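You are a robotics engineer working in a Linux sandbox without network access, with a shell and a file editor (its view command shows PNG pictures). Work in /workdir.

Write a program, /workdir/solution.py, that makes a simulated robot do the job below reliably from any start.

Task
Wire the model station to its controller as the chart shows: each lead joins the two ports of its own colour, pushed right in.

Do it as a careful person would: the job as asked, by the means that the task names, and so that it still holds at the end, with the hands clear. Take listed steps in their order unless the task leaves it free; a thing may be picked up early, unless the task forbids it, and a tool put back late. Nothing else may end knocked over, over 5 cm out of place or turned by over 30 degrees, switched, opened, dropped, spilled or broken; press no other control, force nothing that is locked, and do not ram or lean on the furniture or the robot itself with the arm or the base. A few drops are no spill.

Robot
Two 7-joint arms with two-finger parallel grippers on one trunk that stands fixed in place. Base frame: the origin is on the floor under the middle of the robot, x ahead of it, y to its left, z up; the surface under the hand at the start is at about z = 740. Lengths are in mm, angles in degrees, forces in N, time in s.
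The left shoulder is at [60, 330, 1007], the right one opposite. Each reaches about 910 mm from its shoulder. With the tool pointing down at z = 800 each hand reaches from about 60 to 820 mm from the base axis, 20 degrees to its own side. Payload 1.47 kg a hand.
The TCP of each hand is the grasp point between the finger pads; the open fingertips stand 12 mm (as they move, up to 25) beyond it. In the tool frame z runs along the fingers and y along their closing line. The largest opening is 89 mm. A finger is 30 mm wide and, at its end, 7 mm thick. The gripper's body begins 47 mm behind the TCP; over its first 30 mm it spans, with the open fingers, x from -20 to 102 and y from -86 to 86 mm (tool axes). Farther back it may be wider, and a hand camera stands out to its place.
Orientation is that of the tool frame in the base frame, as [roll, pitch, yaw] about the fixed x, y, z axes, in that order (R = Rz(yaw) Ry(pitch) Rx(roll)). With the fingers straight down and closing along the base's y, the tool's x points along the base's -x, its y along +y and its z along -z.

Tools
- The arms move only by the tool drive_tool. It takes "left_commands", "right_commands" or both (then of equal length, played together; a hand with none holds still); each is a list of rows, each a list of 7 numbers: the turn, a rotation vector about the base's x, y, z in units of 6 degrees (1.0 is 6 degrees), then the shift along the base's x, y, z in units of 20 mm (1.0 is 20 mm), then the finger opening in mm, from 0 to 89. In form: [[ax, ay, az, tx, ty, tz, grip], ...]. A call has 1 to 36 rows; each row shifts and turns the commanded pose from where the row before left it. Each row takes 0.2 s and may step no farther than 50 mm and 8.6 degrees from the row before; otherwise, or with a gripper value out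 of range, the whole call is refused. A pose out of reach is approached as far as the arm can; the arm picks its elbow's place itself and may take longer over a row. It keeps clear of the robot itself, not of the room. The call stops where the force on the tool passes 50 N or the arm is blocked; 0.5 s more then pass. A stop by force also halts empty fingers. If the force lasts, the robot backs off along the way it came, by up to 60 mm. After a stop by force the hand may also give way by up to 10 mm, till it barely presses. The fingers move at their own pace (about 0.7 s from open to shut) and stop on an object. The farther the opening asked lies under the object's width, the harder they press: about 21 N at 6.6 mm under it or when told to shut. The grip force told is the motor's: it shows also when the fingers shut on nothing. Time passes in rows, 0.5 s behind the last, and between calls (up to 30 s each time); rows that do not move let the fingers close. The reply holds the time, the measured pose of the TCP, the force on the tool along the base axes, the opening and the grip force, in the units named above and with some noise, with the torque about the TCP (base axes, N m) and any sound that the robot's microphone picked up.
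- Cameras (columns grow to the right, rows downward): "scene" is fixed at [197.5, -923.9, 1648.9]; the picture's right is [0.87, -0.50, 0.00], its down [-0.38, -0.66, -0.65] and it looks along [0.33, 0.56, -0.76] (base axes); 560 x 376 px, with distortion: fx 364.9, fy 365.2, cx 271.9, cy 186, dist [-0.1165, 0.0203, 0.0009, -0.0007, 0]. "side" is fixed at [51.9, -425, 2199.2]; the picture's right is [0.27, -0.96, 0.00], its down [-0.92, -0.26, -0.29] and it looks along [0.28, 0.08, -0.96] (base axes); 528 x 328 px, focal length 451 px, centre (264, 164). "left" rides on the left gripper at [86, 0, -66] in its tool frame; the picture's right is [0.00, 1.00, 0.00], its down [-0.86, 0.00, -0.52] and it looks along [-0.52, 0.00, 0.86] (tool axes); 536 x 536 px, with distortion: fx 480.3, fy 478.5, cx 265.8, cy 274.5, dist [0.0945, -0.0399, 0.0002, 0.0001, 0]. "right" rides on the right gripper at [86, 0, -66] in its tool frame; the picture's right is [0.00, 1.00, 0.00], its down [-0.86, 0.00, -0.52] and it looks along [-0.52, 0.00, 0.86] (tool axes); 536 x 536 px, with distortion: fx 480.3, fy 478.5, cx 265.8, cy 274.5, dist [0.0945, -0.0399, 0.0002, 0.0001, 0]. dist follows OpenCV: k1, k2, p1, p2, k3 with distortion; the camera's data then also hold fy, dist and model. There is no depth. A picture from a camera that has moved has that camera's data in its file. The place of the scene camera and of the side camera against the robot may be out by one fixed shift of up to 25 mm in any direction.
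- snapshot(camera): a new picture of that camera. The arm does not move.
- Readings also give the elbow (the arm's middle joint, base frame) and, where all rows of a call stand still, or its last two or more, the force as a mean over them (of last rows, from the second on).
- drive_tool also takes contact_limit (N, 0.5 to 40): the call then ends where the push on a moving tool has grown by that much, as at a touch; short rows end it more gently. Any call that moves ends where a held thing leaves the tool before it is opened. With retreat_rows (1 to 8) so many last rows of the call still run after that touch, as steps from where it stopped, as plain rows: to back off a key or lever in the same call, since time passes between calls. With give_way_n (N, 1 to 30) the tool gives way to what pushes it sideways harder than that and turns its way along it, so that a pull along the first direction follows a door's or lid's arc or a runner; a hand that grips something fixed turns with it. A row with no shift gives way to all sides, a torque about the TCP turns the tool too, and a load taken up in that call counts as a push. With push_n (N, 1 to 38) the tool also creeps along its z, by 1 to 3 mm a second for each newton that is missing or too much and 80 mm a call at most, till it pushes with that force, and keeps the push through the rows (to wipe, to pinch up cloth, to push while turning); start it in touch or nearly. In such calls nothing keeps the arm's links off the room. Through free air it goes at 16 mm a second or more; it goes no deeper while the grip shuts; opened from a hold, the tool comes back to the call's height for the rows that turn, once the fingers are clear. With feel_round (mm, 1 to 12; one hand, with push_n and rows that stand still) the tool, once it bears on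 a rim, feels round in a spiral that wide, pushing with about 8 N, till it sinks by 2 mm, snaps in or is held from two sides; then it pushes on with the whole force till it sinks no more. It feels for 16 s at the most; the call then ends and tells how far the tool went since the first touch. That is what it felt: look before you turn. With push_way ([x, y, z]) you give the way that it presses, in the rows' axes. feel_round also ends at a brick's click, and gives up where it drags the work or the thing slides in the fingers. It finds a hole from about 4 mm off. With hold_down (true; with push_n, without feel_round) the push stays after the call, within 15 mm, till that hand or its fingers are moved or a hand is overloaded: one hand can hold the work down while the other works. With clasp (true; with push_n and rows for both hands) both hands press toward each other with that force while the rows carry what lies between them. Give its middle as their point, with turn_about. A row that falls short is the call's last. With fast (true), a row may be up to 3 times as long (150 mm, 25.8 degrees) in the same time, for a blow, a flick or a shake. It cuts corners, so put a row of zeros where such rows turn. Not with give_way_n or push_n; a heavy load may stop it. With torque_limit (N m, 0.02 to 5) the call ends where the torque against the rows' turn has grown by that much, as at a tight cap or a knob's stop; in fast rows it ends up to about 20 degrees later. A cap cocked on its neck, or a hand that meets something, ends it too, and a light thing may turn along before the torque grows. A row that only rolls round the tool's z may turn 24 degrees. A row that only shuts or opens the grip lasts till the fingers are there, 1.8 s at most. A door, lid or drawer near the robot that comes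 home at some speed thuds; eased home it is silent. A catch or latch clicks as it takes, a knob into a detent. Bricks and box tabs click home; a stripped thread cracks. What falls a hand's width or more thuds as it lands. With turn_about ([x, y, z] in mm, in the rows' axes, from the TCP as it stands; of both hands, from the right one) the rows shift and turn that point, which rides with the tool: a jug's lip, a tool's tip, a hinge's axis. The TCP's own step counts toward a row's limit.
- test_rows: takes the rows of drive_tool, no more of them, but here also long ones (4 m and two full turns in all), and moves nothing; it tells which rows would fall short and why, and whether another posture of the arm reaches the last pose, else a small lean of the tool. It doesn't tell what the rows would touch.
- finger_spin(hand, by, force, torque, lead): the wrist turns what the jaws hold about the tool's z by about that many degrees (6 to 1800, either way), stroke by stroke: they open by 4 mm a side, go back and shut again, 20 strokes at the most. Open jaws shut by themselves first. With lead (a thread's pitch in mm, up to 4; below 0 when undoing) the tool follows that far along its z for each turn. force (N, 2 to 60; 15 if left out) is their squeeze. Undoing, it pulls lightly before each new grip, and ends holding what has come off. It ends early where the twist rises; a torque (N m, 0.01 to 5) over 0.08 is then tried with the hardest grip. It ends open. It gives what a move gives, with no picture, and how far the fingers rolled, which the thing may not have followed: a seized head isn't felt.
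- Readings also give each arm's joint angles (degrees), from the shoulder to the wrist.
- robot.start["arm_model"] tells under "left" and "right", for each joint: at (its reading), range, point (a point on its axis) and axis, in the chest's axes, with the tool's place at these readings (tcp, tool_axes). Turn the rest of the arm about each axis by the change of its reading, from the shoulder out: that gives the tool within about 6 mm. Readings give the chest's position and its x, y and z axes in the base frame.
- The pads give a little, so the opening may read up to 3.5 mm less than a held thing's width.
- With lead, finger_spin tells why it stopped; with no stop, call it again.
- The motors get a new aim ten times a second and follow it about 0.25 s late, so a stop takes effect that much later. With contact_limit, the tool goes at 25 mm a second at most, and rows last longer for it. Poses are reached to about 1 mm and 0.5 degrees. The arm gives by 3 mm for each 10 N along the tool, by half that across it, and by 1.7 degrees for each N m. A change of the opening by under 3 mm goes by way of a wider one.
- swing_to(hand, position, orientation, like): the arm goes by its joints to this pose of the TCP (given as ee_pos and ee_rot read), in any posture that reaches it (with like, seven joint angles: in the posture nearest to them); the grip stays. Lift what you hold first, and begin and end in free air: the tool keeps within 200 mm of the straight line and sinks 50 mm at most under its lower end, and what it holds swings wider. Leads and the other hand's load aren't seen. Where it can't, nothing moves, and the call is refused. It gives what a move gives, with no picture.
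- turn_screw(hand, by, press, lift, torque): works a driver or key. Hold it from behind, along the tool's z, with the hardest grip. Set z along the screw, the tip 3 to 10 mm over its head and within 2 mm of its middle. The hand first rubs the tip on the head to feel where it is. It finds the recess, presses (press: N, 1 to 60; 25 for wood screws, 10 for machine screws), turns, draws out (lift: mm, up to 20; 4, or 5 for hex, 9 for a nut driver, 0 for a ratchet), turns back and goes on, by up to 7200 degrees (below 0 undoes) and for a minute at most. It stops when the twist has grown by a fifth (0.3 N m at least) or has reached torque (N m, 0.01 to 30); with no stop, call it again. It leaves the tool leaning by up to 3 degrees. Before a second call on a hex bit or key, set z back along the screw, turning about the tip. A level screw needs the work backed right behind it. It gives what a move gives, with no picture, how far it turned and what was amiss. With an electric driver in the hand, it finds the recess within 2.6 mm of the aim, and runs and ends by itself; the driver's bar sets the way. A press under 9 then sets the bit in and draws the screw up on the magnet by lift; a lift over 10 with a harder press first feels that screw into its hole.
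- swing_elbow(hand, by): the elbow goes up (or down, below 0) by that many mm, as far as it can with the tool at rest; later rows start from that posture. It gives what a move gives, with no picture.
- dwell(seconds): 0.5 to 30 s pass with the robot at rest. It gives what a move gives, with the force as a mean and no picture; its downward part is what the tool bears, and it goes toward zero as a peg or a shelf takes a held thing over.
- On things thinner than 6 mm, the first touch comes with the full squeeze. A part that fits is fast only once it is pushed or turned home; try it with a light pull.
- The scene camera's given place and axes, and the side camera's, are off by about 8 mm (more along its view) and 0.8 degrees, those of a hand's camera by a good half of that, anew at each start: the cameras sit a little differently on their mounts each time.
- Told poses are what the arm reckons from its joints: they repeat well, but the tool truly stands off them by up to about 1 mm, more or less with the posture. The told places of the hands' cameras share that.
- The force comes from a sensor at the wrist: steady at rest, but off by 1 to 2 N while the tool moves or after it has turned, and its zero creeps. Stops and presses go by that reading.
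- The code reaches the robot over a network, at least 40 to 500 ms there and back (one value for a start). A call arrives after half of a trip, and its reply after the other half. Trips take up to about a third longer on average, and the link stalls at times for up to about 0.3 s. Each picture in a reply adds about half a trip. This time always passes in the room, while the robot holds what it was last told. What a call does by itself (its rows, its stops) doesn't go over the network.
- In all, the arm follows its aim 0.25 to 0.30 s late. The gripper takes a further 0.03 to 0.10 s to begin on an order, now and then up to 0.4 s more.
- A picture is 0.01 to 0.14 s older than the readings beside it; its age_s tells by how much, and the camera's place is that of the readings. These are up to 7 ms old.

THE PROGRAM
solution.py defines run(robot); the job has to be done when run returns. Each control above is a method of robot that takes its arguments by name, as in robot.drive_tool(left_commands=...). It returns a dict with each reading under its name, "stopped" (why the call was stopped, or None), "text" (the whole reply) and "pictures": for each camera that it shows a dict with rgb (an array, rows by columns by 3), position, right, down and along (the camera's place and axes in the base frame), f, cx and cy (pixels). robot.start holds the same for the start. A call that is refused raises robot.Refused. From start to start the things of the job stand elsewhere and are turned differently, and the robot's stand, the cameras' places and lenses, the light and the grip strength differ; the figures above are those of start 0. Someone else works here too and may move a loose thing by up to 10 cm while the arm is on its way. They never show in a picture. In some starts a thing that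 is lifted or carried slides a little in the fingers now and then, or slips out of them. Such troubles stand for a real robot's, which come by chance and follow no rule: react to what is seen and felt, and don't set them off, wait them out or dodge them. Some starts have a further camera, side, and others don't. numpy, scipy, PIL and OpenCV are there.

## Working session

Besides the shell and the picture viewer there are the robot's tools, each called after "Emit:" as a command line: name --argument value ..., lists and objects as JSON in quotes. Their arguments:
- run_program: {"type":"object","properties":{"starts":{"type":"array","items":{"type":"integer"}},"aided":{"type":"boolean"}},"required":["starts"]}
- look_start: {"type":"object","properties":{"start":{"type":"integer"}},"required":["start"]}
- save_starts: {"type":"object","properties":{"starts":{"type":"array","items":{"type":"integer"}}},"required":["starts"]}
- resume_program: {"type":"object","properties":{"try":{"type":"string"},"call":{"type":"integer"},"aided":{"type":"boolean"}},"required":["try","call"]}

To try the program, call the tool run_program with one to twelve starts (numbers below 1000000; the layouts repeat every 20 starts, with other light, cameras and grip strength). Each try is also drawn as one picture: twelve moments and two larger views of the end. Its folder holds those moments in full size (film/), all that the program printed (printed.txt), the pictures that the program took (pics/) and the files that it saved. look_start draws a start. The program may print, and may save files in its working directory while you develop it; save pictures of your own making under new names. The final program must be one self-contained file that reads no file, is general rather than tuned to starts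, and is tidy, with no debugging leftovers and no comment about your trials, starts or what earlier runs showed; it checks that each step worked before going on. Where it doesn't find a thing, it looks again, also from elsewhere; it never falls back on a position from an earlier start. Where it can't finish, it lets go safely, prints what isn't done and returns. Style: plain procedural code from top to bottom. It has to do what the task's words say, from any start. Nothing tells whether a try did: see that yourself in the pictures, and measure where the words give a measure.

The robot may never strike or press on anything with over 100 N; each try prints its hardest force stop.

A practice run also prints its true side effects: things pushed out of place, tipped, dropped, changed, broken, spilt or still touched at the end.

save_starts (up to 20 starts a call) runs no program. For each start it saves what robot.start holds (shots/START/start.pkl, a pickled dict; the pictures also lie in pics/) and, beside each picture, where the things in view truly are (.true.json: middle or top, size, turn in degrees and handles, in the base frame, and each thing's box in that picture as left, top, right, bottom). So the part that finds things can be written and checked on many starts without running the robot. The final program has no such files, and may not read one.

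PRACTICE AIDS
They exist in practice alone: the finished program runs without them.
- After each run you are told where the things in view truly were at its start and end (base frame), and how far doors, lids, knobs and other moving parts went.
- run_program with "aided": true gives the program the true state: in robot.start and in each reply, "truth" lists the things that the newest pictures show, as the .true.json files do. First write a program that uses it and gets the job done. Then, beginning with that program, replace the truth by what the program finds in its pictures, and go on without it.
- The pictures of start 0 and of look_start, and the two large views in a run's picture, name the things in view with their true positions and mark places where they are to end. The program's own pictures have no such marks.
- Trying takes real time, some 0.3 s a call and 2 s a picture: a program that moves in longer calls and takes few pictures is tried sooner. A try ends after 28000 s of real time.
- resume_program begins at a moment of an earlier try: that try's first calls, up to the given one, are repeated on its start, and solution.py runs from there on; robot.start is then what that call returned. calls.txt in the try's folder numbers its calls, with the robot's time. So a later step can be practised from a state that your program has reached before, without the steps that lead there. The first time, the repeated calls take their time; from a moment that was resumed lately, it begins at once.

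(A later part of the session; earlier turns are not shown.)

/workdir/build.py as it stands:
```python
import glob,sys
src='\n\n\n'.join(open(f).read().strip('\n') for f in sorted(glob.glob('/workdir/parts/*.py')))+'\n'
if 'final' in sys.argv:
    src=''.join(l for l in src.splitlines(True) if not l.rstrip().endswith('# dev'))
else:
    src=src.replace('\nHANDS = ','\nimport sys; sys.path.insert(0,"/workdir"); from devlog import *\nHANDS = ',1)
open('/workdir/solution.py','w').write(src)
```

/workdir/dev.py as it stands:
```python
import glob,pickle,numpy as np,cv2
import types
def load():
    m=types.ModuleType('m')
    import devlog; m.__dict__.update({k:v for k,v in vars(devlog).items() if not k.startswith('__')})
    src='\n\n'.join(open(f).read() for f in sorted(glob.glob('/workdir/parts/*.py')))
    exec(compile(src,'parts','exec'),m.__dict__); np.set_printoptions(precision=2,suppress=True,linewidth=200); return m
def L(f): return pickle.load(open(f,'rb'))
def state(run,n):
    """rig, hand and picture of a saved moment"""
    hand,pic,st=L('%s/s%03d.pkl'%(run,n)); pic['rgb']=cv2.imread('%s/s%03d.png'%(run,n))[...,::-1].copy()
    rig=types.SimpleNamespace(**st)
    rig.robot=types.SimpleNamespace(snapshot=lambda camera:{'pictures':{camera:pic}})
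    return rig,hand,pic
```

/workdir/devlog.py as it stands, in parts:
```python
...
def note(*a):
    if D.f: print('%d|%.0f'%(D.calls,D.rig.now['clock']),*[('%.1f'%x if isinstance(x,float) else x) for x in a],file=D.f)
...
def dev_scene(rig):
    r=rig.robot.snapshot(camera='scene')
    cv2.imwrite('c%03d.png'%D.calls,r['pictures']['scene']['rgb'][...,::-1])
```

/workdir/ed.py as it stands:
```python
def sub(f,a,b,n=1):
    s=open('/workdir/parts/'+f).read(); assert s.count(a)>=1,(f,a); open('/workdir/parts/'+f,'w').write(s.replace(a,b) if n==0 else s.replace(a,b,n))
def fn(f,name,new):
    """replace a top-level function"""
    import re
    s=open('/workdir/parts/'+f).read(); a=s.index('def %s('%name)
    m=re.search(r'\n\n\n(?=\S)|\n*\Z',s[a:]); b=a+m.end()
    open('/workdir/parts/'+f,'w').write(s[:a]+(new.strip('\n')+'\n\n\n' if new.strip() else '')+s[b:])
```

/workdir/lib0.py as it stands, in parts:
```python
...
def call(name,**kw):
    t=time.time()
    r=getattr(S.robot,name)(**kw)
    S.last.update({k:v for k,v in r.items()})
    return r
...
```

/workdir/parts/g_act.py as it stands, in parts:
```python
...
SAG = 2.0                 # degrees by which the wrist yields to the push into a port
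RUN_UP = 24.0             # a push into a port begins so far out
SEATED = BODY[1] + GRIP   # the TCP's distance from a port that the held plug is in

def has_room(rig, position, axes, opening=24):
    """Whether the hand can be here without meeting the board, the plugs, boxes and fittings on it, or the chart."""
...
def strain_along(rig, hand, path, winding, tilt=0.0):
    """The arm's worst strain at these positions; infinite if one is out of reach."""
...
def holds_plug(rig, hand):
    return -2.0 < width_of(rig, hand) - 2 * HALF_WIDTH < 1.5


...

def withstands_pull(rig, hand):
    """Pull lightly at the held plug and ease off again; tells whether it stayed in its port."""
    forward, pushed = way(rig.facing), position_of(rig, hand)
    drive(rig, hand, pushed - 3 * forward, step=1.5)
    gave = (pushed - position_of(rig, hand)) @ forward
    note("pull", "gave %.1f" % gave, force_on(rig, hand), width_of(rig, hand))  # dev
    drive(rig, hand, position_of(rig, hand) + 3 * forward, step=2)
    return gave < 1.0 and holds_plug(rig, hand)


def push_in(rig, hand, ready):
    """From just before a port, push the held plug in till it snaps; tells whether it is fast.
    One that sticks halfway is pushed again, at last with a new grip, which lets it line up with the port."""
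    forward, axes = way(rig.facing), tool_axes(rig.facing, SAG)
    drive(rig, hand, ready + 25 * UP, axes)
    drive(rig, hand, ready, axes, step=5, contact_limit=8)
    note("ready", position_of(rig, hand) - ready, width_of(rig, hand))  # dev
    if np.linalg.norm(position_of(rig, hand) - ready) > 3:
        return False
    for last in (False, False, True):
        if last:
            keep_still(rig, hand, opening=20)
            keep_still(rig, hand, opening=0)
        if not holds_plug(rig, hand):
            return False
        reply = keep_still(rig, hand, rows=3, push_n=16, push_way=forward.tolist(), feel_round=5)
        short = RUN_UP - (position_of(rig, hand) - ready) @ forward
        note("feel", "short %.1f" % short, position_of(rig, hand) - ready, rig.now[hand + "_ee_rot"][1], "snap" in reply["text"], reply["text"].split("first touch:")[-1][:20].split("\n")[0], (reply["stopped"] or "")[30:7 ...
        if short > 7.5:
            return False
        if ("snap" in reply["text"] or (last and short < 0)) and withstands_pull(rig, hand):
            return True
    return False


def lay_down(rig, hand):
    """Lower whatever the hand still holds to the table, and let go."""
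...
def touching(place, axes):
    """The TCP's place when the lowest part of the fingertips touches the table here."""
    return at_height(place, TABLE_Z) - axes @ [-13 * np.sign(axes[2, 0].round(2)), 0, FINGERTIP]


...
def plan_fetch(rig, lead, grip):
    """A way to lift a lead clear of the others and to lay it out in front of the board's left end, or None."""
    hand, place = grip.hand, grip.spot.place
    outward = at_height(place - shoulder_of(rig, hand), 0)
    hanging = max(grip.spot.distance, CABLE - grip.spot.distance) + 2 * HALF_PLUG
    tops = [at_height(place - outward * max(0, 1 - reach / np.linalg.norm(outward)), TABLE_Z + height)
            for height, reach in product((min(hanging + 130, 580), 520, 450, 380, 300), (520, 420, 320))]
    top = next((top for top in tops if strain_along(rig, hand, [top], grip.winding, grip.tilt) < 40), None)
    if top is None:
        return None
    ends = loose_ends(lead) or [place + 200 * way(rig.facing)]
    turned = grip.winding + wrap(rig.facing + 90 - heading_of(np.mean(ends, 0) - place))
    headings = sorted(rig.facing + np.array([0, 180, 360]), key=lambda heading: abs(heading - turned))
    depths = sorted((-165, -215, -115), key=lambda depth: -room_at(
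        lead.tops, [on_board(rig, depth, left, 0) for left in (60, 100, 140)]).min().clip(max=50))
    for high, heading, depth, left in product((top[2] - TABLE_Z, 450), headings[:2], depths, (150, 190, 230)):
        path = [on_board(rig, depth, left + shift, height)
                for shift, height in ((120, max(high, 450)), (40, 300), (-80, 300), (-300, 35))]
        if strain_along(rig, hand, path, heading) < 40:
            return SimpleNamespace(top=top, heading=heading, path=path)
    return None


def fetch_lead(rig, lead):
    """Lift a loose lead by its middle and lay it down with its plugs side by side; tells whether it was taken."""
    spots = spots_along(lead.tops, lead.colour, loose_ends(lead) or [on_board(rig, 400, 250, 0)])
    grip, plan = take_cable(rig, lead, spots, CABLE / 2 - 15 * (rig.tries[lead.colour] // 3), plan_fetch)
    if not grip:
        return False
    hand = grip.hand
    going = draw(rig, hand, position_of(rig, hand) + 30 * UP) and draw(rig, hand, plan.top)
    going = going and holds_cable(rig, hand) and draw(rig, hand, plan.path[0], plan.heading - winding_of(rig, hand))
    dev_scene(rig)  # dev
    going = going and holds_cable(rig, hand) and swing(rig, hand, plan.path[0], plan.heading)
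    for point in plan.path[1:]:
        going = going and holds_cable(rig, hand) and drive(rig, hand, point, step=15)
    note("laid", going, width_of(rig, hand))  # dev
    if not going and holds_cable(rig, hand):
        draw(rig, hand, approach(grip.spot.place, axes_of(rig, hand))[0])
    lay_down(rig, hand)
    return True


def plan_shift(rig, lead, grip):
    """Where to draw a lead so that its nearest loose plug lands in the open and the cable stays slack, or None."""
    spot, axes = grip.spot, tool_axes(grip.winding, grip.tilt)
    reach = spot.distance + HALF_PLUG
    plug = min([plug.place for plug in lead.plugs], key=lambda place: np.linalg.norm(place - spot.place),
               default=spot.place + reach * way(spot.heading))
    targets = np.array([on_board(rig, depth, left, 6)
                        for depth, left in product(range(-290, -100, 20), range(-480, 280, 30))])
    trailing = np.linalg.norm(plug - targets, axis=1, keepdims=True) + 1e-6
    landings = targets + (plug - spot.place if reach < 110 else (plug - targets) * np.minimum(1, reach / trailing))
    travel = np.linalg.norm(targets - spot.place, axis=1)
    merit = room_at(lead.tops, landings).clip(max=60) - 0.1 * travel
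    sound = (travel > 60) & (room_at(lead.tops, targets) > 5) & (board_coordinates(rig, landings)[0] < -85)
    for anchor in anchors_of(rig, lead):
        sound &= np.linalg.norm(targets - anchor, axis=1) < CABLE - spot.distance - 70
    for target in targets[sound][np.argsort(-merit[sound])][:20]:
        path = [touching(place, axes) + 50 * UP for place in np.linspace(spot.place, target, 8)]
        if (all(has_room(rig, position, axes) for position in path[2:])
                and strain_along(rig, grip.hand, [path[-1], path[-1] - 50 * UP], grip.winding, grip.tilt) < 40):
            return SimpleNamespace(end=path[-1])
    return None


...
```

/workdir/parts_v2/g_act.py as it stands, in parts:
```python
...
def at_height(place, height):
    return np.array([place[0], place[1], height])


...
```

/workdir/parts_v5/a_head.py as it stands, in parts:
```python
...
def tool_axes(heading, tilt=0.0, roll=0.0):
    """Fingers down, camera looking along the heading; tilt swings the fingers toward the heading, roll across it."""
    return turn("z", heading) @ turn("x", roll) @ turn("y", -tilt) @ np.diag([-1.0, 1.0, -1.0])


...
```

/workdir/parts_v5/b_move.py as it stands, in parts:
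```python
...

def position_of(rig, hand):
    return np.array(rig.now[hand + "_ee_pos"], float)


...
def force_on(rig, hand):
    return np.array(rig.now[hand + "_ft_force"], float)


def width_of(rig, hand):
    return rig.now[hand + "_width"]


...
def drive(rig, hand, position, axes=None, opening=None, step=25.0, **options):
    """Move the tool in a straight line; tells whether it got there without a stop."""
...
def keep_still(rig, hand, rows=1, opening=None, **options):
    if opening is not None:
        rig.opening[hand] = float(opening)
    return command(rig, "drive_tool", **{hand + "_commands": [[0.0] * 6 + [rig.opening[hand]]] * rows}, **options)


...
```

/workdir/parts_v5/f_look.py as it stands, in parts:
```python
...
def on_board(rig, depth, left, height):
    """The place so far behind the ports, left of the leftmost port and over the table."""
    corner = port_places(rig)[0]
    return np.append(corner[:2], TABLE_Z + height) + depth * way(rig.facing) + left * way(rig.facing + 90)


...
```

```bash
cd /workdir; cat > solution.py <<'E'
import numpy as np
def run(robot):
    def show(tag,r):
        print(tag, r['clock'], r['left_ee_pos'], r['left_ee_rot'], r['left_ft_force'], r['left_width'], r['left_joint angles'], r['left_elbow'], r['stopped'], [l[:200] for l in r['text'].split('\n') if not l.startswith(('left_','right_','chest','clock'))])
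    show('291',robot.start)
    robot.snapshot(camera='scene')
    r=robot.drive_tool(left_commands=[[0,0,0,0,0,1.13,24]]*5); show('292',r)
    robot.snapshot(camera='scene')
    r=robot.drive_tool(left_commands=[[0,0,0,0,0,0,89]]); show('293',r)
    r=robot.drive_tool(left_commands=[[0,0,0,0,0,1.1,89]]*5); show('294',r)
    robot.snapshot(camera='scene')
E
python3 - <<'E'
import dev
rig,h,p=dev.state('runs/019_start148',297); print(rig.model['left']['range'])
E
```

```text
[[-175.0, 175.0], [-116.0, 118.0], [-175.0, 175.0], [-3.0, 181.0], [-175.0, 175.0], [-95.0, 178.0], [-175.0, 175.0]]
```

Emit:
resume_program --try "019_start148" --call 291

```text
start 148: the program ran to its end; ended at 641 s after 6 calls; force stops 0; side effects: none; picture: runs/021_start148/film.png
truly, at the start (base frame, mm): yellow lead middle [624.0, 75.0, 744.0]; yellow plug middle [764.0, 19.0, 746.0], turned 60.0 degrees; yellow plug middle [744.0, -16.0, 746.0], turned 60.0 degrees; red lead middle [230.0, -235.0, 742.0]; red plug middle [216.0, -85.0, 746.0], turned 173.0 degrees; red plug middle [256.0, -89.0, 746.0], turned 173.0 degrees; blue lead middle [336.0, -241.0, 744.0]; blue plug middle [303.0, -94.0, 746.0], turned -178.0 degrees; blue plug middle [342.0, -92.0, 746.0], turned -178.0 degrees; white lead middle [399.0, -181.0, 742.0]; white plug middle [387.0, -30.0, 746.0], turned 171.0 degrees; white plug middle [426.0, -36.0, 746.0], turned 171.0 degrees; black lead middle [585.0, 73.0, 744.0]; black plug middle [727.0, 123.0, 746.0], turned 99.0 degrees; black plug middle [734.0, 84.0, 746.0], turned 99.0 degrees; green lead middle [686.0, 69.0, 744.0]
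truly, at the end (base frame, mm): yellow lead middle [338.0, -222.0, 743.0]; yellow plug middle [348.0, -28.0, 746.0], turned -6.0 degrees; yellow plug middle [306.0, -137.0, 746.0], turned -177.0 degrees; red lead middle [403.0, -400.0, 768.0]; red plug middle [507.0, -579.0, 781.0], turned 86.0 degrees; red plug middle [498.0, -213.0, 781.0], turned 91.0 degrees; blue lead middle [402.0, -573.0, 770.0]; blue plug middle [510.0, -717.0, 781.0], turned -64.0 degrees; blue plug middle [503.0, -443.0, 781.0], turned 90.0 degrees; white lead middle [445.0, -558.0, 768.0]; white plug middle [511.0, -763.0, 781.0], turned -89.0 degrees; white plug middle [502.0, -397.0, 781.0], turned 92.0 degrees; black lead middle [389.0, -388.0, 770.0]; black plug middle [499.0, -259.0, 781.0], turned 94.0 degrees; black plug middle [506.0, -533.0, 781.0], turned -88.0 degrees; green lead middle [431.0, 104.0, 744.0]
291 634.2 [344.6, -328.3, 770.6] [-180.0, -0.2, 1.4] [0.2, 0.2, -0.2] 24.0 [63.1, 69.5, 9.4, 40.7, -9.5, 70.2, 71.1] [185.0, 65.1, 1060.9] None ["left joints allow a turn about the tool's z of: [250.0, -110.0]"]
292 637.7 [343.2, -327.0, 883.7] [179.3, -0.2, 1.2] [0.2, -0.1, 0.0] 24.0 [74.9, 72.5, -48.2, 22.0, 45.5, 91.6, 59.9] [172.9, 60.0, 1062.0] None ["left joints allow a turn about the tool's z of: [0.0, 0.0]"]
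293 639.5 [343.1, -326.6, 883.2] [179.4, -0.1, 1.2] [0.1, -0.1, -0.2] 88.8 [74.9, 72.5, -48.2, 22.1, 45.6, 91.6, 59.9] [173.0, 60.0, 1060.9] None ["left joints allow a turn about the tool's z of: [240.0, -120.0]"]
294 640.8 [341.1, -325.5, 905.0] [178.8, -0.3, 1.0] [0.2, -0.1, -0.5] 88.8 [74.6, 70.0, -43.7, 22.4, 40.8, 92.1, 60.3] [172.0, 62.0, 1071.9] None ['left hand out of reach, approached as far as the arm can: row 2 (row 2: the arm is stretched; short by 22.0 mm and 0.0 degrees)', "left joints allow a turn about the tool's z of: [240.0, -110.0]"]
```

```bash
cd /workdir; python3 - <<'E'
from ed import *
sub('b_move.py','''def position_of(''','''def heard(rig, sound):
    """Whether the microphone picked up this sound during the last call."""
    return any(line.startswith("heard") and sound in line for line in rig.now["text"].splitlines())


def position_of(''')
fn('g_act.py','withstands_pull','''
def press_home(rig, hand):
    """Push the held plug on till it snaps, then ease off; tells whether it snapped.
    The push goes by short steps, since a steady force would shove the loose board along."""
    forward, start = way(rig.facing), position_of(rig, hand)
    for travel in range(3, 19, 3):
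        drive(rig, hand, position_of(rig, hand) + 3 * forward)
        snapped = heard(rig, "snap")
        if snapped:
            break
    note("press", snapped, travel, "went %.1f" % ((position_of(rig, hand) - start) @ forward), force_on(rig, hand))  # dev
    sprung = travel - (position_of(rig, hand) - start) @ forward
    drive(rig, hand, position_of(rig, hand) - sprung * forward, step=3)
    note("eased", "went %.1f" % ((position_of(rig, hand) - start) @ forward), force_on(rig, hand))  # dev
    return snapped or heard(rig, "snap")


def withstands_pull(rig, hand):
    """Pull lightly at the held plug and ease off again; tells whether it stayed in its port."""
    forward, pushed = way(rig.facing), position_of(rig, hand)
    drive(rig, hand, pushed - 3 * forward, step=1.5)
    stayed = not heard(rig, "pop") and (pushed - position_of(rig, hand)) @ forward < 2
    note("pull", "gave %.1f" % ((pushed - position_of(rig, hand)) @ forward), force_on(rig, hand), width_of(rig, hand))  # dev
    drive(rig, hand, position_of(rig, hand) + 3 * forward, step=2)
    return stayed and holds_plug(rig, hand)
''')
fn('g_act.py','push_in','''
def push_in(rig, hand, ready):
    """From just before a port, feel the held plug into the hole and press it home; tells whether it is fast.
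    One that sticks halfway is pushed again, at last with a new grip, which lets it line up with the port."""
    forward, axes = way(rig.facing), tool_axes(rig.facing, SAG)
    drive(rig, hand, ready + 25 * UP, axes)
    drive(rig, hand, ready, axes, step=5, contact_limit=8)
    note("ready", position_of(rig, hand) - ready, width_of(rig, hand))  # dev
    if np.linalg.norm(position_of(rig, hand) - ready) > 3:
        return False
    for regrip in (False, False, True):
        if regrip:
            keep_still(rig, hand, opening=20)
            keep_still(rig, hand, opening=0)
        if not holds_plug(rig, hand):
            return False
        reply = keep_still(rig, hand, rows=3, push_n=8, push_way=forward.tolist(), feel_round=5)
        short = RUN_UP - (position_of(rig, hand) - ready) @ forward
        note("feel", "short %.1f" % short, position_of(rig, hand) - ready, rig.now[hand + "_ee_rot"][1], heard(rig, "snap"), reply["text"].split("first touch:")[-1][:20].split("\\n")[0], (reply["stopped"] or "")[30:70], force_on(rig, hand))  # dev
        if (heard(rig, "snap") or (short < ON_RIM and press_home(rig, hand))) and withstands_pull(rig, hand):
            return True
        if not 0 < short < ON_RIM:
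            break
    return False
''')
sub('g_act.py','''SEATED =''','''ON_RIM = 10.0             # a plug that stops farther out than this has missed the hole
SEATED =''')
sub('g_act.py','''        if strain_along(rig, hand, path, heading) < 40:
            return SimpleNamespace(top''','''        if strain_along(rig, hand, path + [at_height(path[-1], TRAVEL_Z + 40)], heading) < 40:
            return SimpleNamespace(top''')
sub('g_act.py','''        if (all(has_room(rig, position, axes) for position in path[2:])
                and strain_along(rig, grip.hand, [path[-1], path[-1] - 50 * UP], grip.winding, grip.tilt) < 40):''','''        landing = [touching(target, axes), at_height(path[-1], TRAVEL_Z)]
        if (all(has_room(rig, position, axes) for position in path[2:])
                and strain_along(rig, grip.hand, landing, grip.winding, grip.tilt) < 40):''')
sub('g_act.py','''    dev_scene(rig)  # dev
''','')
E
python3 build.py; grep -n "reply" parts/g_act.py | cut -c1-120; cat > t_n.py <<'E'
import sys,glob,re,pickle,numpy as np,dev
m=dev.load()
from types import SimpleNamespace as NS
for run in sys.argv[1:]:
    rig,h,p=dev.state(run,int(sorted(glob.glob(run+'/s*.pkl'))[-1][-7:-4]))
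    out=[]
    for depth in (-115,-165,-215):
        for left in (150,190,230):
            r=[]
            for hd in (0,180):
                path=[m.on_board(rig,depth,left+s,z) for s,z in ((120,530),(40,300),(-80,300),(-300,35),(-300,180))]
                r.append(m.strain_along(rig,'left',path,rig.facing+hd))
            out.append('%d/%d:%s'%(depth,left,','.join('%.0f'%x for x in r)))
    print(run,m.on_board(rig,0,0,0).round(),' '.join(out))
E
OPENBLAS_NUM_THREADS=1 python3 t_n.py runs/019_start148 runs/019_start90 runs/018_start87 runs/019_start99
```

```text
189:        reply = keep_still(rig, hand, rows=3, push_n=8, push_way=forward.tolist(), feel_round=5)
191:        note("feel", "short %.1f" % short, position_of(rig, hand) - ready, rig.now[hand + "_ee_rot"][1], heard(rig, 
runs/019_start148 [ 507. -214.  740.] -115/150:inf,inf -115/190:inf,inf -115/230:22,22 -165/150:inf,inf -165/190:inf,inf -165/230:0,0 -215/150:inf,inf -215/190:16,16 -215/230:0,0
runs/019_start90 [ 507. -153.  740.] -115/150:inf,inf -115/190:0,0 -115/230:0,0 -165/150:7,6 -165/190:0,0 -165/230:0,0 -215/150:0,0 -215/190:0,0 -215/230:0,0
runs/018_start87 [ 521. -142.  740.] -115/150:inf,inf -115/190:0,0 -115/230:0,0 -165/150:0,0 -165/190:0,0 -165/230:0,0 -215/150:0,0 -215/190:0,0 -215/230:0,0
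runs/019_start99 [520.  80. 740.] -115/150:65,0 -115/190:84,0 -115/230:103,0 -165/150:67,0 -165/190:90,0 -165/230:111,0 -215/150:70,0 -215/190:97,0 -215/230:121,0
```

```bash
cd /workdir && ls && wc -l parts/* && cat parts/g_act.py
```

```text
__pycache__
build.py
cam.py
dev.py
dev_cfg.py
devlog.py
ed.py
final_v1.py
lg.sh
lib0.py
mont.py
parts
parts_v2
parts_v3
parts_v4
parts_v5
pics
ports.pkl
probe1.py
runs
shots
solution.py
start0
t_a.py
t_b.py
t_c.py
t_col.py
t_col2.py
t_d.py
t_e.py
t_f.py
t_fing.py
t_g.py
t_h.py
t_held.py
t_i.py
t_ik.py
t_j.py
t_k.py
t_l.py
t_leads.py
t_m.py
t_mount.py
t_n.py
t_ports.py
t_prof.py
t_tint.py
truth.py
v
   68 parts/a_head.py
  190 parts/b_move.py
  107 parts/c_cam.py
  161 parts/d_ports.py
  221 parts/e_leads.py
  187 parts/f_look.py
  470 parts/g_act.py
   55 parts/h_run.py
 1459 total
# ---------------------------------------------------------------- plugs

FINGERTIP = 25.0          # nearly shut fingers reach so far beyond the TCP
GRIP_Z = TABLE_Z + FINGERTIP + 1.5
OVER_CABLES = 3.2         # so much higher, the fingertips pass over cables that lie on the table
SAG = 2.0                 # degrees by which the wrist yields to the push into a port
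RUN_UP = 24.0             # a push into a port begins so far out
ON_RIM = 10.0             # a plug that stops farther out than this has missed the hole
SEATED = BODY[1] + GRIP   # the TCP's distance from a port that the held plug is in


def has_room(rig, position, axes, opening=24):
    """Whether the hand can be here without meeting the board, the plugs, boxes and fittings on it, or the chart."""
    parts = [((0, 105), (-48, 48), (-100, -47)), ((-50, 50), (-50, 50), (-300, -100))]
    parts += [((-half, half), (-opening / 2 - thick, opening / 2 + thick), length)
              for half, thick, length in ((17, 8, (0, FINGERTIP)), (17, 17, (-30, 0)), (22, 47, (-110, -30)))]
    points = np.vstack([block(position, axes, *spans) for spans in parts])
    depth, left = board_coordinates(rig, points)
    obstacles = ((-23, 96, 52, 16), (-46, 0, 10, 50), (-3, 86, 33, 83), (12, 86, 33, 105),
                 (105, np.inf, rig.chart_edge + 5, np.inf))
    return not any(((depth > front) & (depth < back) & (left < end) & (points[:, 2] < TABLE_Z + top)).any()
                   for front, back, end, top in obstacles)


def strain_along(rig, hand, path, winding, tilt=0.0):
    """The arm's worst strain at these positions; infinite if one is out of reach."""
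    worst = 0.0
    for position in path:
        found = posture(rig, hand, position, winding, tilt)
        if not found:
            return np.inf
        worst = max(worst, found.strain)
    return worst


def over_plug(plug, height):
    return at_height(plug.place - GRIP * way(plug.heading), height)


def before_port(rig, key, distance):
    """The TCP's place with the held plug in line with a port, so far short of being in."""
    return rig.ports[key].place - (SEATED + distance) * way(rig.facing) + (GRIP_Z - PLUG_Z) * UP


def beside_port(rig, key, side):
    """A place from which the camera sees a port past the held plug."""
    return at_height(before_port(rig, key, RUN_UP), TRAVEL_Z) + 46 * side * way(rig.facing + 90)


def plan_carry(rig, plug, key):
    """The hand and the windings with which a plug is best picked up and put in, or None; also the side from which
    to look at the port, if possible the one toward the other box, where the cable has more slack."""
    low, high, axes = over_plug(plug, GRIP_Z), over_plug(plug, TRAVEL_Z), tool_axes(plug.heading)
    if not (has_room(rig, low, axes, plug.opening) and has_room(rig, high, axes, OPEN)):
        return None
    entry, inward, plans = before_port(rig, key, -5), 1 if key[0] == "station" else -1, []
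    for hand in HANDS:
        picks = [(strain_along(rig, hand, [low, high], start), start) for start in windings(plug.heading)]
        for end, side in product(windings(rig.facing), (1, -1)):
            path = [entry, at_height(entry, TRAVEL_Z - 25), beside_port(rig, key, side)]
            cost = strain_along(rig, hand, path, end) + 10 * (side != inward)
            plans += [(cost + pick + 1.5 * abs(end - start), hand, start, end, side) for pick, start in picks]
    cost, hand, start, end, side = min(plans)
    return SimpleNamespace(hand=hand, start=start, end=end, side=side) if np.isfinite(cost) else None


def let_go(rig, hand):
    """Release, rise clear and open wide, so that no cable stays caught on the fingers."""
    keep_still(rig, hand, opening=np.clip(width_of(rig, hand) + 12, 24, OPEN))
    rise(rig, hand, TRAVEL_Z)
    keep_still(rig, hand, opening=OPEN)


def holds_plug(rig, hand):
    return -2.0 < width_of(rig, hand) - 2 * HALF_WIDTH < 1.5


def look_closely(rig, hand, winding, plug):
    """Stand over a plug and give it as it lies now, or None."""
    if not go_look(rig, hand, over_plug(plug, TRAVEL_Z), winding, winding=winding):
        return None
    seen = find_plugs(look_down(rig, hand), plug.colour)
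    note("close", [(other.place[:2].round(1).tolist(), other.heading, round(other.score, 2), other.state, other.opening, int(other.clear_ahead)) for other in seen])  # dev
    return min(seen, key=lambda other: np.linalg.norm(other.place - plug.place), default=None)


def sight_plug(rig, plug, key):
    """Look at a plug till it lies where it is expected. Gives it and a plan for it, or None twice."""
    for _ in range(3):
        plan = plan_carry(rig, plug, key)
        note("plan", key, plug.place.round(1), plug.heading, plan)  # dev
        expected, plug = plug, plan and look_closely(rig, plan.hand, plan.start, plug)
        if not plug:
            break
        if np.linalg.norm(plug.place - expected.place) < 25 and abs(wrap(plug.heading - expected.heading)) < 10:
            plan.start += wrap(plug.heading - plan.start)
            return plug, plan
    return None, None


def pick_plug(rig, hand, plug):
    """Take a plug off the table. Gives how much nearer to the fingertips than usual it is held, or None."""
    axes, place = tool_axes(plug.heading), over_plug(plug, GRIP_Z + (plug.state != FREE) * OVER_CABLES)
    if drive(rig, hand, place + (22 if plug.state == FREE else 50) * UP, axes, plug.opening):
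        drive(rig, hand, place, axes, step=5, contact_limit=5)
    off = position_of(rig, hand) - place
    note("down", off, plug.opening, plug.state)  # dev
    if np.linalg.norm(off[:2]) < 3 and -3 < off[2] < 1.5:
        keep_still(rig, hand, opening=0)
        note("shut", width_of(rig, hand), force_on(rig, hand))  # dev
        if holds_plug(rig, hand):
            if plug.state == FREE:
                rise(rig, hand, TRAVEL_Z)
            elif not draw(rig, hand, over_plug(plug, TRAVEL_Z)):
                lay_down(rig, hand)
            if holds_plug(rig, hand):
                return place[2] - GRIP_Z
    let_go(rig, hand)
    return None


def carry_plug(rig, hand, target, end):
    """Carry the held plug along the front of the boxes, slowly, as its cable may be wound round another.
    Tells whether it arrived in the hand."""
    here = position_of(rig, hand)
    stops = [(target, end)]
    if np.linalg.norm(target - here) > 200:
        midway = (here + target) / 2
        midway -= max(0, board_coordinates(rig, midway)[0] + 130) * way(rig.facing)
        stops.insert(0, (midway, (winding_of(rig, hand) + end) / 2))
    for point, winding in stops:
        if not (draw(rig, hand, point, winding - winding_of(rig, hand), limit=6) and holds_plug(rig, hand)):
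            note("dragged", position_of(rig, hand), force_on(rig, hand), width_of(rig, hand))  # dev
            return False
        before = np.array(rig.now[hand + "_joint angles"])  # dev
        arrived = swing(rig, hand, point, winding)
        note("carried", force_on(rig, hand), np.abs(before - rig.now[hand + "_joint angles"]).max())  # dev
    return arrived and holds_plug(rig, hand)


def sight_port(rig, hand, key):
    """How far a port lies from where it is thought to be, by a picture from here; None if it does not show."""
    port = rig.ports[key]
    disc = measure_disc(make_view(photograph(rig, hand), rig.errors[hand]), port.place, rig.facing, 10)
    return disc.place - port.place if disc and resembles(disc, port) else None


def press_home(rig, hand):
    """Push the held plug on till it snaps, then ease off; tells whether it snapped.
    The push goes by short steps, since a steady force would shove the loose board along."""
    forward, start = way(rig.facing), position_of(rig, hand)
    for travel in range(3, 19, 3):
        drive(rig, hand, position_of(rig, hand) + 3 * forward)
        snapped = heard(rig, "snap")
        if snapped:
            break
    note("press", snapped, travel, "went %.1f" % ((position_of(rig, hand) - start) @ forward), force_on(rig, hand))  # dev
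    sprung = travel - (position_of(rig, hand) - start) @ forward
    drive(rig, hand, position_of(rig, hand) - sprung * forward, step=3)
    note("eased", "went %.1f" % ((position_of(rig, hand) - start) @ forward), force_on(rig, hand))  # dev
    return snapped or heard(rig, "snap")


def withstands_pull(rig, hand):
    """Pull lightly at the held plug and ease off again; tells whether it stayed in its port."""
    forward, pushed = way(rig.facing), position_of(rig, hand)
    drive(rig, hand, pushed - 3 * forward, step=1.5)
    stayed = not heard(rig, "pop") and (pushed - position_of(rig, hand)) @ forward < 2
    note("pull", "gave %.1f" % ((pushed - position_of(rig, hand)) @ forward), force_on(rig, hand), width_of(rig, hand))  # dev
    drive(rig, hand, position_of(rig, hand) + 3 * forward, step=2)
    return stayed and holds_plug(rig, hand)


def push_in(rig, hand, ready):
    """From just before a port, feel the held plug into the hole and press it home; tells whether it is fast.
    One that sticks halfway is pushed again, at last with a new grip, which lets it line up with the port."""
    forward, axes = way(rig.facing), tool_axes(rig.facing, SAG)
    drive(rig, hand, ready + 25 * UP, axes)
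    drive(rig, hand, ready, axes, step=5, contact_limit=8)
    note("ready", position_of(rig, hand) - ready, width_of(rig, hand))  # dev
    if np.linalg.norm(position_of(rig, hand) - ready) > 3:
        return False
    for regrip in (False, False, True):
        if regrip:
            keep_still(rig, hand, opening=20)
            keep_still(rig, hand, opening=0)
        if not holds_plug(rig, hand):
            return False
        reply = keep_still(rig, hand, rows=3, push_n=8, push_way=forward.tolist(), feel_round=5)
        short = RUN_UP - (position_of(rig, hand) - ready) @ forward
        note("feel", "short %.1f" % short, position_of(rig, hand) - ready, rig.now[hand + "_ee_rot"][1], heard(rig, "snap"), reply["text"].split("first touch:")[-1][:20].split("\n")[0], (reply["stopped"] or "")[30:70], force_on(rig, hand))  # dev
        if (heard(rig, "snap") or (short < ON_RIM and press_home(rig, hand))) and withstands_pull(rig, hand):
            return True
        if not 0 < short < ON_RIM:
            break
    return False


def lay_down(rig, hand):
    """Lower whatever the hand still holds to the table, and let go."""
    if width_of(rig, hand) > 1 and position_of(rig, hand)[2] > GRIP_Z + 8:
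        drive(rig, hand, at_height(position_of(rig, hand), GRIP_Z + 4), step=5, contact_limit=4)
    let_go(rig, hand)


def put_back(rig, lead, plug, plan):
    """Draw a plug that did not go in away from the boxes and lay it in the open, near where it lay before."""
    hand = plan.hand
    clear = position_of(rig, hand) - 30 * way(rig.facing)
    if not (holds_plug(rig, hand) and drive(rig, hand, clear, step=5, contact_limit=20)):
        return let_go(rig, hand)
    rise(rig, hand, TRAVEL_Z)
    if carry_plug(rig, hand, over_plug(plug, TRAVEL_Z), plan.start):
        spot = SimpleNamespace(place=plug.place, heading=plug.heading, distance=0)
        target = plan_shift(rig, lead, SimpleNamespace(spot=spot, hand=hand, winding=plan.start, tilt=0.0))
        if target:
            draw(rig, hand, target.end)
    lay_down(rig, hand)


def wire_plug(rig, lead, plug, plan, key, raised):
    """Take the held plug to its port; tells whether it sits there."""
    hand, offset = plan.hand, None
    for side in (plan.side, -plan.side):
        if offset is not None or not carry_plug(rig, hand, beside_port(rig, key, side), plan.end):
            break
        offset = sight_port(rig, hand, key)
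        note("port offset", offset)  # dev
    dev_drop(rig, hand, key, keep_still)  # dev
    if offset is not None and push_in(rig, hand, before_port(rig, key, RUN_UP) + offset + raised * UP):
        let_go(rig, hand)
        rig.wired.add(key)
    else:
        put_back(rig, lead, plug, plan)
    if offset is None or np.linalg.norm(offset) > 6:
        review_ports(rig)
    return key in rig.wired


def wire_lead(rig, lead):
    """Plug in those plugs of a lead that lie ready, taking poorer ones in later tries; tells whether one was taken."""
    colour, keys, taken = lead.colour, free_ports(rig, lead.colour), False
    leftward = sum(way(plug.heading + 90) for plug in lead.plugs)
    plugs = [plug for plug in lead.plugs if in_front(rig, plug) or len(keys) == 1]
    plugs.sort(key=lambda plug: (not plan_carry(rig, plug, keys[0]), plug.state, plug.place @ leftward))
    for key, expected in zip(keys, plugs):
        plug, plan = sight_plug(rig, expected, key)
        if not plan or rig.tries[colour] < (6 if plug.state == BLOCKED else 3 if plug.score < 0.85 else 0):
            break
        raised = pick_plug(rig, plan.hand, plug)
        taken = taken or raised is not None
        if raised is None or not wire_plug(rig, lead, plug, plan, key, raised):
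            break
        rig.tries[colour] = 0
    return taken


# ---------------------------------------------------------------- cables

def holds_cable(rig, hand):
    return 1.0 < width_of(rig, hand) < 5.5


def touching(place, axes):
    """The TCP's place when the lowest part of the fingertips touches the table here."""
    return at_height(place, TABLE_Z) - axes @ [-13 * np.sign(axes[2, 0].round(2)), 0, FINGERTIP]


def approach(place, axes):
    """Where the hand first stands and looks, and where it then touches the table, to take a cable."""
    return [touching(place, axes) - distance * axes[:, 2] for distance in (115, 0)]


def cable_grips(rig, lead, spots, distance):
    """The ways to take a cable about so far from its end, the best first. The hand leans where it has to stretch."""
    options = sorted(product(spots, (0, 20)), key=lambda option: (
        abs(option[0].distance - distance) + 3 * (24 - option[0].opening) + option[1]))
    for spot, lean in options:
        if any(np.linalg.norm(spot.place - anchor) < 60 for anchor in anchors_of(rig, lead)):
            continue
        for heading, hand in product((spot.heading, spot.heading + 180), ("left", "right")):
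            tilt = lean * np.sign((spot.place - shoulder_of(rig, hand)) @ way(heading))
            path = approach(spot.place, tool_axes(heading, tilt))
            if has_room(rig, path[1], tool_axes(heading, tilt), spot.opening):
                for winding in windings(heading):
                    if strain_along(rig, hand, path, winding, tilt) < 40:
                        yield SimpleNamespace(spot=spot, hand=hand, winding=winding, tilt=tilt)


def pinch(rig, hand, entry, bottom, axes, opening):
    """Feel for the table with the fingertips at entry, slide them on to bottom just over it and shut them."""
    if drive(rig, hand, entry - (16 if board_coordinates(rig, entry)[1] > 30 else 50) * axes[:, 2], axes, opening):
        drive(rig, hand, entry - 4.5 * UP, axes, step=3, contact_limit=4)
    note("touch", position_of(rig, hand) - entry, opening)  # dev
    if position_of(rig, hand)[2] < entry[2] + 5.5:
        drive(rig, hand, position_of(rig, hand) + 0.7 * UP)
        if np.linalg.norm(bottom - entry) > 1:
            drive(rig, hand, position_of(rig, hand) + bottom - entry + 0.8 * UP, step=5, contact_limit=6)
        keep_still(rig, hand, opening=0)
        note("pinched", width_of(rig, hand), position_of(rig, hand) - bottom)  # dev


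def pick_cable(rig, colour, grip):
    """Take a cable off the table at or near a spot; tells whether the hand has it."""
    hand, place = grip.hand, grip.spot.place
    stand = approach(place, tool_axes(grip.winding, grip.tilt))[0]
    aside = stand + 50 * UP + 50 * way(rig.facing + 135)
    aside = aside if posture(rig, hand, aside, grip.winding, grip.tilt) else stand
    if not (go_look(rig, hand, aside, grip.winding, grip.tilt, grip.winding, 24) and drive(rig, hand, stand)):
        return False
    spots = [spot for spot in cable_spots(look_down(rig, hand), colour)
             if np.linalg.norm(spot.place - place) < 40 and abs(wrap(2 * (spot.heading - grip.winding))) < 50]
    for spot in sorted(spots, key=lambda spot: np.linalg.norm(spot.place - place) - spot.opening):
        axes = tool_axes(grip.winding + wrap(2 * (spot.heading - grip.winding)) / 2, grip.tilt)
        bottom = touching(spot.place, axes)
        if has_room(rig, bottom, axes, spot.opening):
            pinch(rig, hand, bottom, bottom, axes, spot.opening)
            if holds_cable(rig, hand):
                return True
            let_go(rig, hand)
            break
    return False


def take_cable(rig, lead, spots, distance, plan_for):
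    """Take a lead by its cable at a spot for which there is a plan. Gives the grip and the plan, or None twice."""
    tried = []
    for grip in cable_grips(rig, lead, spots, distance):
        plan = all(np.linalg.norm(grip.spot.place - place) > 35 for place in tried) and plan_for(rig, lead, grip)
        if plan:
            note("take", lead.colour, grip, plan)  # dev
            if pick_cable(rig, lead.colour, grip):
                return grip, plan
            tried.append(grip.spot.place)
            if len(tried) == 5:
                break
    return None, None


def loose_ends(lead):
    return [plug.place - HALF_PLUG * way(plug.heading) for plug in lead.plugs]


def anchors_of(rig, lead):
    """Where a lead's cable leaves those of its plugs that are in."""
    return [rig.ports[key].place - 40 * way(rig.facing) for key in rig.wired if key[1] == lead.colour]


def plan_fetch(rig, lead, grip):
    """A way to lift a lead clear of the others and to lay it out in front of the board's left end, or None."""
    hand, place = grip.hand, grip.spot.place
    outward = at_height(place - shoulder_of(rig, hand), 0)
    hanging = max(grip.spot.distance, CABLE - grip.spot.distance) + 2 * HALF_PLUG
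    tops = [at_height(place - outward * max(0, 1 - reach / np.linalg.norm(outward)), TABLE_Z + height)
            for height, reach in product((min(hanging + 130, 580), 520, 450, 380, 300), (520, 420, 320))]
    top = next((top for top in tops if strain_along(rig, hand, [top], grip.winding, grip.tilt) < 40), None)
    if top is None:
        return None
    ends = loose_ends(lead) or [place + 200 * way(rig.facing)]
    turned = grip.winding + wrap(rig.facing + 90 - heading_of(np.mean(ends, 0) - place))
    headings = sorted(rig.facing + np.array([0, 180, 360]), key=lambda heading: abs(heading - turned))
    depths = sorted((-165, -215, -115), key=lambda depth: -room_at(
        lead.tops, [on_board(rig, depth, left, 0) for left in (60, 100, 140)]).min().clip(max=50))
    for high, heading, depth, left in product((top[2] - TABLE_Z, 450), headings[:2], depths, (150, 190, 230)):
        path = [on_board(rig, depth, left + shift, height)
                for shift, height in ((120, max(high, 450)), (40, 300), (-80, 300), (-300, 35))]
        if strain_along(rig, hand, path + [at_height(path[-1], TRAVEL_Z + 40)], heading) < 40:
            return SimpleNamespace(top=top, heading=heading, path=path)
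    return None


def fetch_lead(rig, lead):
    """Lift a loose lead by its middle and lay it down with its plugs side by side; tells whether it was taken."""
    spots = spots_along(lead.tops, lead.colour, loose_ends(lead) or [on_board(rig, 400, 250, 0)])
    grip, plan = take_cable(rig, lead, spots, CABLE / 2 - 15 * (rig.tries[lead.colour] // 3), plan_fetch)
    if not grip:
        return False
    hand = grip.hand
    going = draw(rig, hand, position_of(rig, hand) + 30 * UP) and draw(rig, hand, plan.top)
    going = going and holds_cable(rig, hand) and draw(rig, hand, plan.path[0], plan.heading - winding_of(rig, hand))
    going = going and holds_cable(rig, hand) and swing(rig, hand, plan.path[0], plan.heading)
    for point in plan.path[1:]:
        going = going and holds_cable(rig, hand) and drive(rig, hand, point, step=15)
    note("laid", going, width_of(rig, hand))  # dev
    if not going and holds_cable(rig, hand):
        draw(rig, hand, approach(grip.spot.place, axes_of(rig, hand))[0])
    lay_down(rig, hand)
    return True


def plan_shift(rig, lead, grip):
    """Where to draw a lead so that its nearest loose plug lands in the open and the cable stays slack, or None."""
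    spot, axes = grip.spot, tool_axes(grip.winding, grip.tilt)
    reach = spot.distance + HALF_PLUG
    plug = min([plug.place for plug in lead.plugs], key=lambda place: np.linalg.norm(place - spot.place),
               default=spot.place + reach * way(spot.heading))
    targets = np.array([on_board(rig, depth, left, 6)
                        for depth, left in product(range(-290, -100, 20), range(-480, 280, 30))])
    trailing = np.linalg.norm(plug - targets, axis=1, keepdims=True) + 1e-6
    landings = targets + (plug - spot.place if reach < 110 else (plug - targets) * np.minimum(1, reach / trailing))
    travel = np.linalg.norm(targets - spot.place, axis=1)
    merit = room_at(lead.tops, landings).clip(max=60) - 0.1 * travel
    sound = (travel > 60) & (room_at(lead.tops, targets) > 5) & (board_coordinates(rig, landings)[0] < -85)
    for anchor in anchors_of(rig, lead):
        sound &= np.linalg.norm(targets - anchor, axis=1) < CABLE - spot.distance - 70
    for target in targets[sound][np.argsort(-merit[sound])][:20]:
        path = [touching(place, axes) + 50 * UP for place in np.linspace(spot.place, target, 8)]
        landing = [touching(target, axes), at_height(path[-1], TRAVEL_Z)]
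        if (all(has_room(rig, position, axes) for position in path[2:])
                and strain_along(rig, grip.hand, landing, grip.winding, grip.tilt) < 40):
            return SimpleNamespace(end=path[-1])
    return None


def shift_held(rig, hand, plan):
    going = draw(rig, hand, position_of(rig, hand) - 50 * axes_of(rig, hand)[:, 2]) and draw(rig, hand, plan.end)
    note("shifted", going, width_of(rig, hand), plan.end)  # dev
    lay_down(rig, hand)


def shift_by_cable(rig, lead):
    """Draw the loose plug of a half-wired lead into the open by its cable; tells whether the cable was taken."""
    spots = spots_along(lead.tops, lead.colour, anchors_of(rig, lead) + loose_ends(lead))
    spots = [spot for spot in spots if spot.distance < CABLE + 50]
    for spot in spots:
        if spot.end == 0:
            spot.distance, spot.heading = max(CABLE - spot.distance, 45), spot.heading + 180
    grip, plan = take_cable(rig, lead, spots, 45 + 15 * (rig.tries[lead.colour] // 3), plan_shift)
    if grip:
        shift_held(rig, grip.hand, plan)
    return bool(grip)


def plug_grip(rig, plug):
    """A way to take hold of a plug that lies awkwardly, or None. The hand leans where it has to clear the boxes.
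    Where they can, the fingers come down ahead of a crowded plug and slide back, pushing away what lies beside it."""
    run_ins = (54, 0) if plug.clear_ahead and plug.state != FREE else (0,)
    rolls = (0, 12, -12) if rig.tries[plug.colour] % 2 else (12, -12, 0)
    for run_in, roll, reverse, hand in product(run_ins, rolls, (0, 180), HANDS):
        heading, axes = plug.heading + reverse, tool_axes(plug.heading, 0, roll) @ turn("z", reverse)
        opening = 20 if run_in or roll or plug.state == FREE else plug.opening
        bottom = over_plug(plug, PLUG_Z) - (FINGERTIP - HALF_WIDTH + 0.3 * abs(roll)) * axes[:, 2]
        entry = bottom + run_in * way(plug.heading)
        stand = entry - 115 * axes[:, 2]
        if all(has_room(rig, position, axes, opening) for position in (bottom, entry, stand)):
            for winding in windings(heading):
                if strain_along(rig, hand, [bottom, stand], winding) < 40:
                    return SimpleNamespace(spot=SimpleNamespace(place=plug.place, heading=plug.heading, distance=0),
                                           hand=hand, winding=winding, tilt=0.0, axes=axes, opening=opening,
                                           stand=stand, entry=entry, bottom=bottom)
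    return None


def shift_by_plug(rig, lead):
    """Take a loose plug, any way round, and lay it in the open; tells whether one was taken."""
    for expected in sorted(lead.plugs, key=lambda plug: (in_front(rig, plug), -plug.state, not plug.clear_ahead)):
        grip = plug_grip(rig, expected)
        plug = grip and look_closely(rig, grip.hand, grip.winding, expected)
        grip = plug and plug_grip(rig, plug)
        plan = grip and plan_shift(rig, lead, grip)
        note("by plug", expected.place, grip and (grip.hand, grip.winding, grip.bottom, grip.entry, grip.opening), plan)  # dev
        if plan and go_look(rig, grip.hand, grip.stand, grip.winding, winding=grip.winding, opening=grip.opening):
            pinch(rig, grip.hand, grip.entry, grip.bottom, grip.axes, grip.opening)
            if 1 < width_of(rig, grip.hand) < grip.opening - 2:
                shift_held(rig, grip.hand, plan)
                return True
            let_go(rig, grip.hand)
    return False
```

```bash
cd /workdir && cat parts/h_run.py && cat build.py && cat ed.py && cat lg.sh
```

```text
# ---------------------------------------------------------------- the job

def work_on(rig, lead):
    """Take the first step that can be taken with a lead; at every third try the steps come in another order."""
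    rig.tries[lead.colour] += 1
    loose, change = len(free_ports(rig, lead.colour)) == 2, rig.tries[lead.colour] % 3 == 0
    by_cable = fetch_lead if loose else shift_by_cable
    if loose and not at_hand(rig, lead):
        steps = (wire_lead, shift_by_plug, by_cable) if change else (by_cable, wire_lead, shift_by_plug)
    else:
        steps = (wire_lead, by_cable, shift_by_plug) if change else (wire_lead, shift_by_plug, by_cable)
    for step in steps:
        if step(rig, lead):
            return


def wire_all(rig):
    """Work on the leads till all are in or none is worth another try. A lead once begun comes first."""
    for _ in range(60):
        ranks = {colour: (rig.tries[colour] // 5, len(free_ports(rig, colour)))
                 for colour in COLOURS if free_ports(rig, colour) and rig.tries[colour] < 15}
        if not ranks:
            return
        first = [colour for colour in ranks if ranks[colour] == min(ranks.values())]
        lead = search(rig, first, max(rig.tries[colour] for colour in first))
        note("=== round", lead.colour, rig.tries[lead.colour])  # dev
        work_on(rig, lead)


def run(robot):
    robot.start.setdefault("arm_model", None)  # dev
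    rig = SimpleNamespace(
        robot=robot, now=dict(robot.start), model=robot.start["arm_model"],
        opening=dict.fromkeys(HANDS, OPEN), errors={hand: np.zeros(6) for hand in HANDS},
        ports={}, facing=0.0, chart_edge=CHART_EDGE, wired=set(), tries=dict.fromkeys(COLOURS, 0))
    dev_begin(rig)  # dev
    if dev_resume(rig, globals()): return  # dev
    try:
        if survey_ports(rig):
            calibrate_left(rig)
            measure_chart(rig)
            for _ in range(3):
                wire_all(rig)
                review_ports(rig)
                if len(rig.wired) == len(rig.ports):
                    break
    except robot.Refused as refusal:
        print(f"The robot refused a move: {refusal}")
        for hand in HANDS:
            let_go(rig, hand)
    dev_end(rig)  # dev
    for hand in HANDS:
        park(rig, hand)
    missing = [f"{colour} at the {box}" for box, colour in product(BOXES, COLOURS) if (box, colour) not in rig.wired]
    print("Not plugged in: " + ", ".join(missing) if missing else "All six leads are plugged in.")
import glob,sys
src='\n\n\n'.join(open(f).read().strip('\n') for f in sorted(glob.glob('/workdir/parts/*.py')))+'\n'
if 'final' in sys.argv:
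    src=''.join(l for l in src.splitlines(True) if not l.rstrip().endswith('# dev'))
else:
    src=src.replace('\nHANDS = ','\nimport sys; sys.path.insert(0,"/workdir"); from devlog import *\nHANDS = ',1)
open('/workdir/solution.py','w').write(src)
def sub(f,a,b,n=1):
    s=open('/workdir/parts/'+f).read(); assert s.count(a)>=1,(f,a); open('/workdir/parts/'+f,'w').write(s.replace(a,b) if n==0 else s.replace(a,b,n))
def fn(f,name,new):
    """replace a top-level function"""
    import re
    s=open('/workdir/parts/'+f).read(); a=s.index('def %s('%name)
    m=re.search(r'\n\n\n(?=\S)|\n*\Z',s[a:]); b=a+m.end()
    open('/workdir/parts/'+f,'w').write(s[:a]+(new.strip('\n')+'\n\n\n' if new.strip() else '')+s[b:])
#!/bin/bash
# compact log
sed -e "s/'chest position[^']*', //; s/'chest axes[^']*', //; s/'stopped in row [0-9]* (\(left\|right\) hand): it sank and bears again.*/SANK/; s/'the \(left\|right\) tool went since the first touch:/went/; s/namespace//; s/; the commanded pose.*//; s/np.float64//g" $1/log.txt | cut -c1-${2:-200}
```

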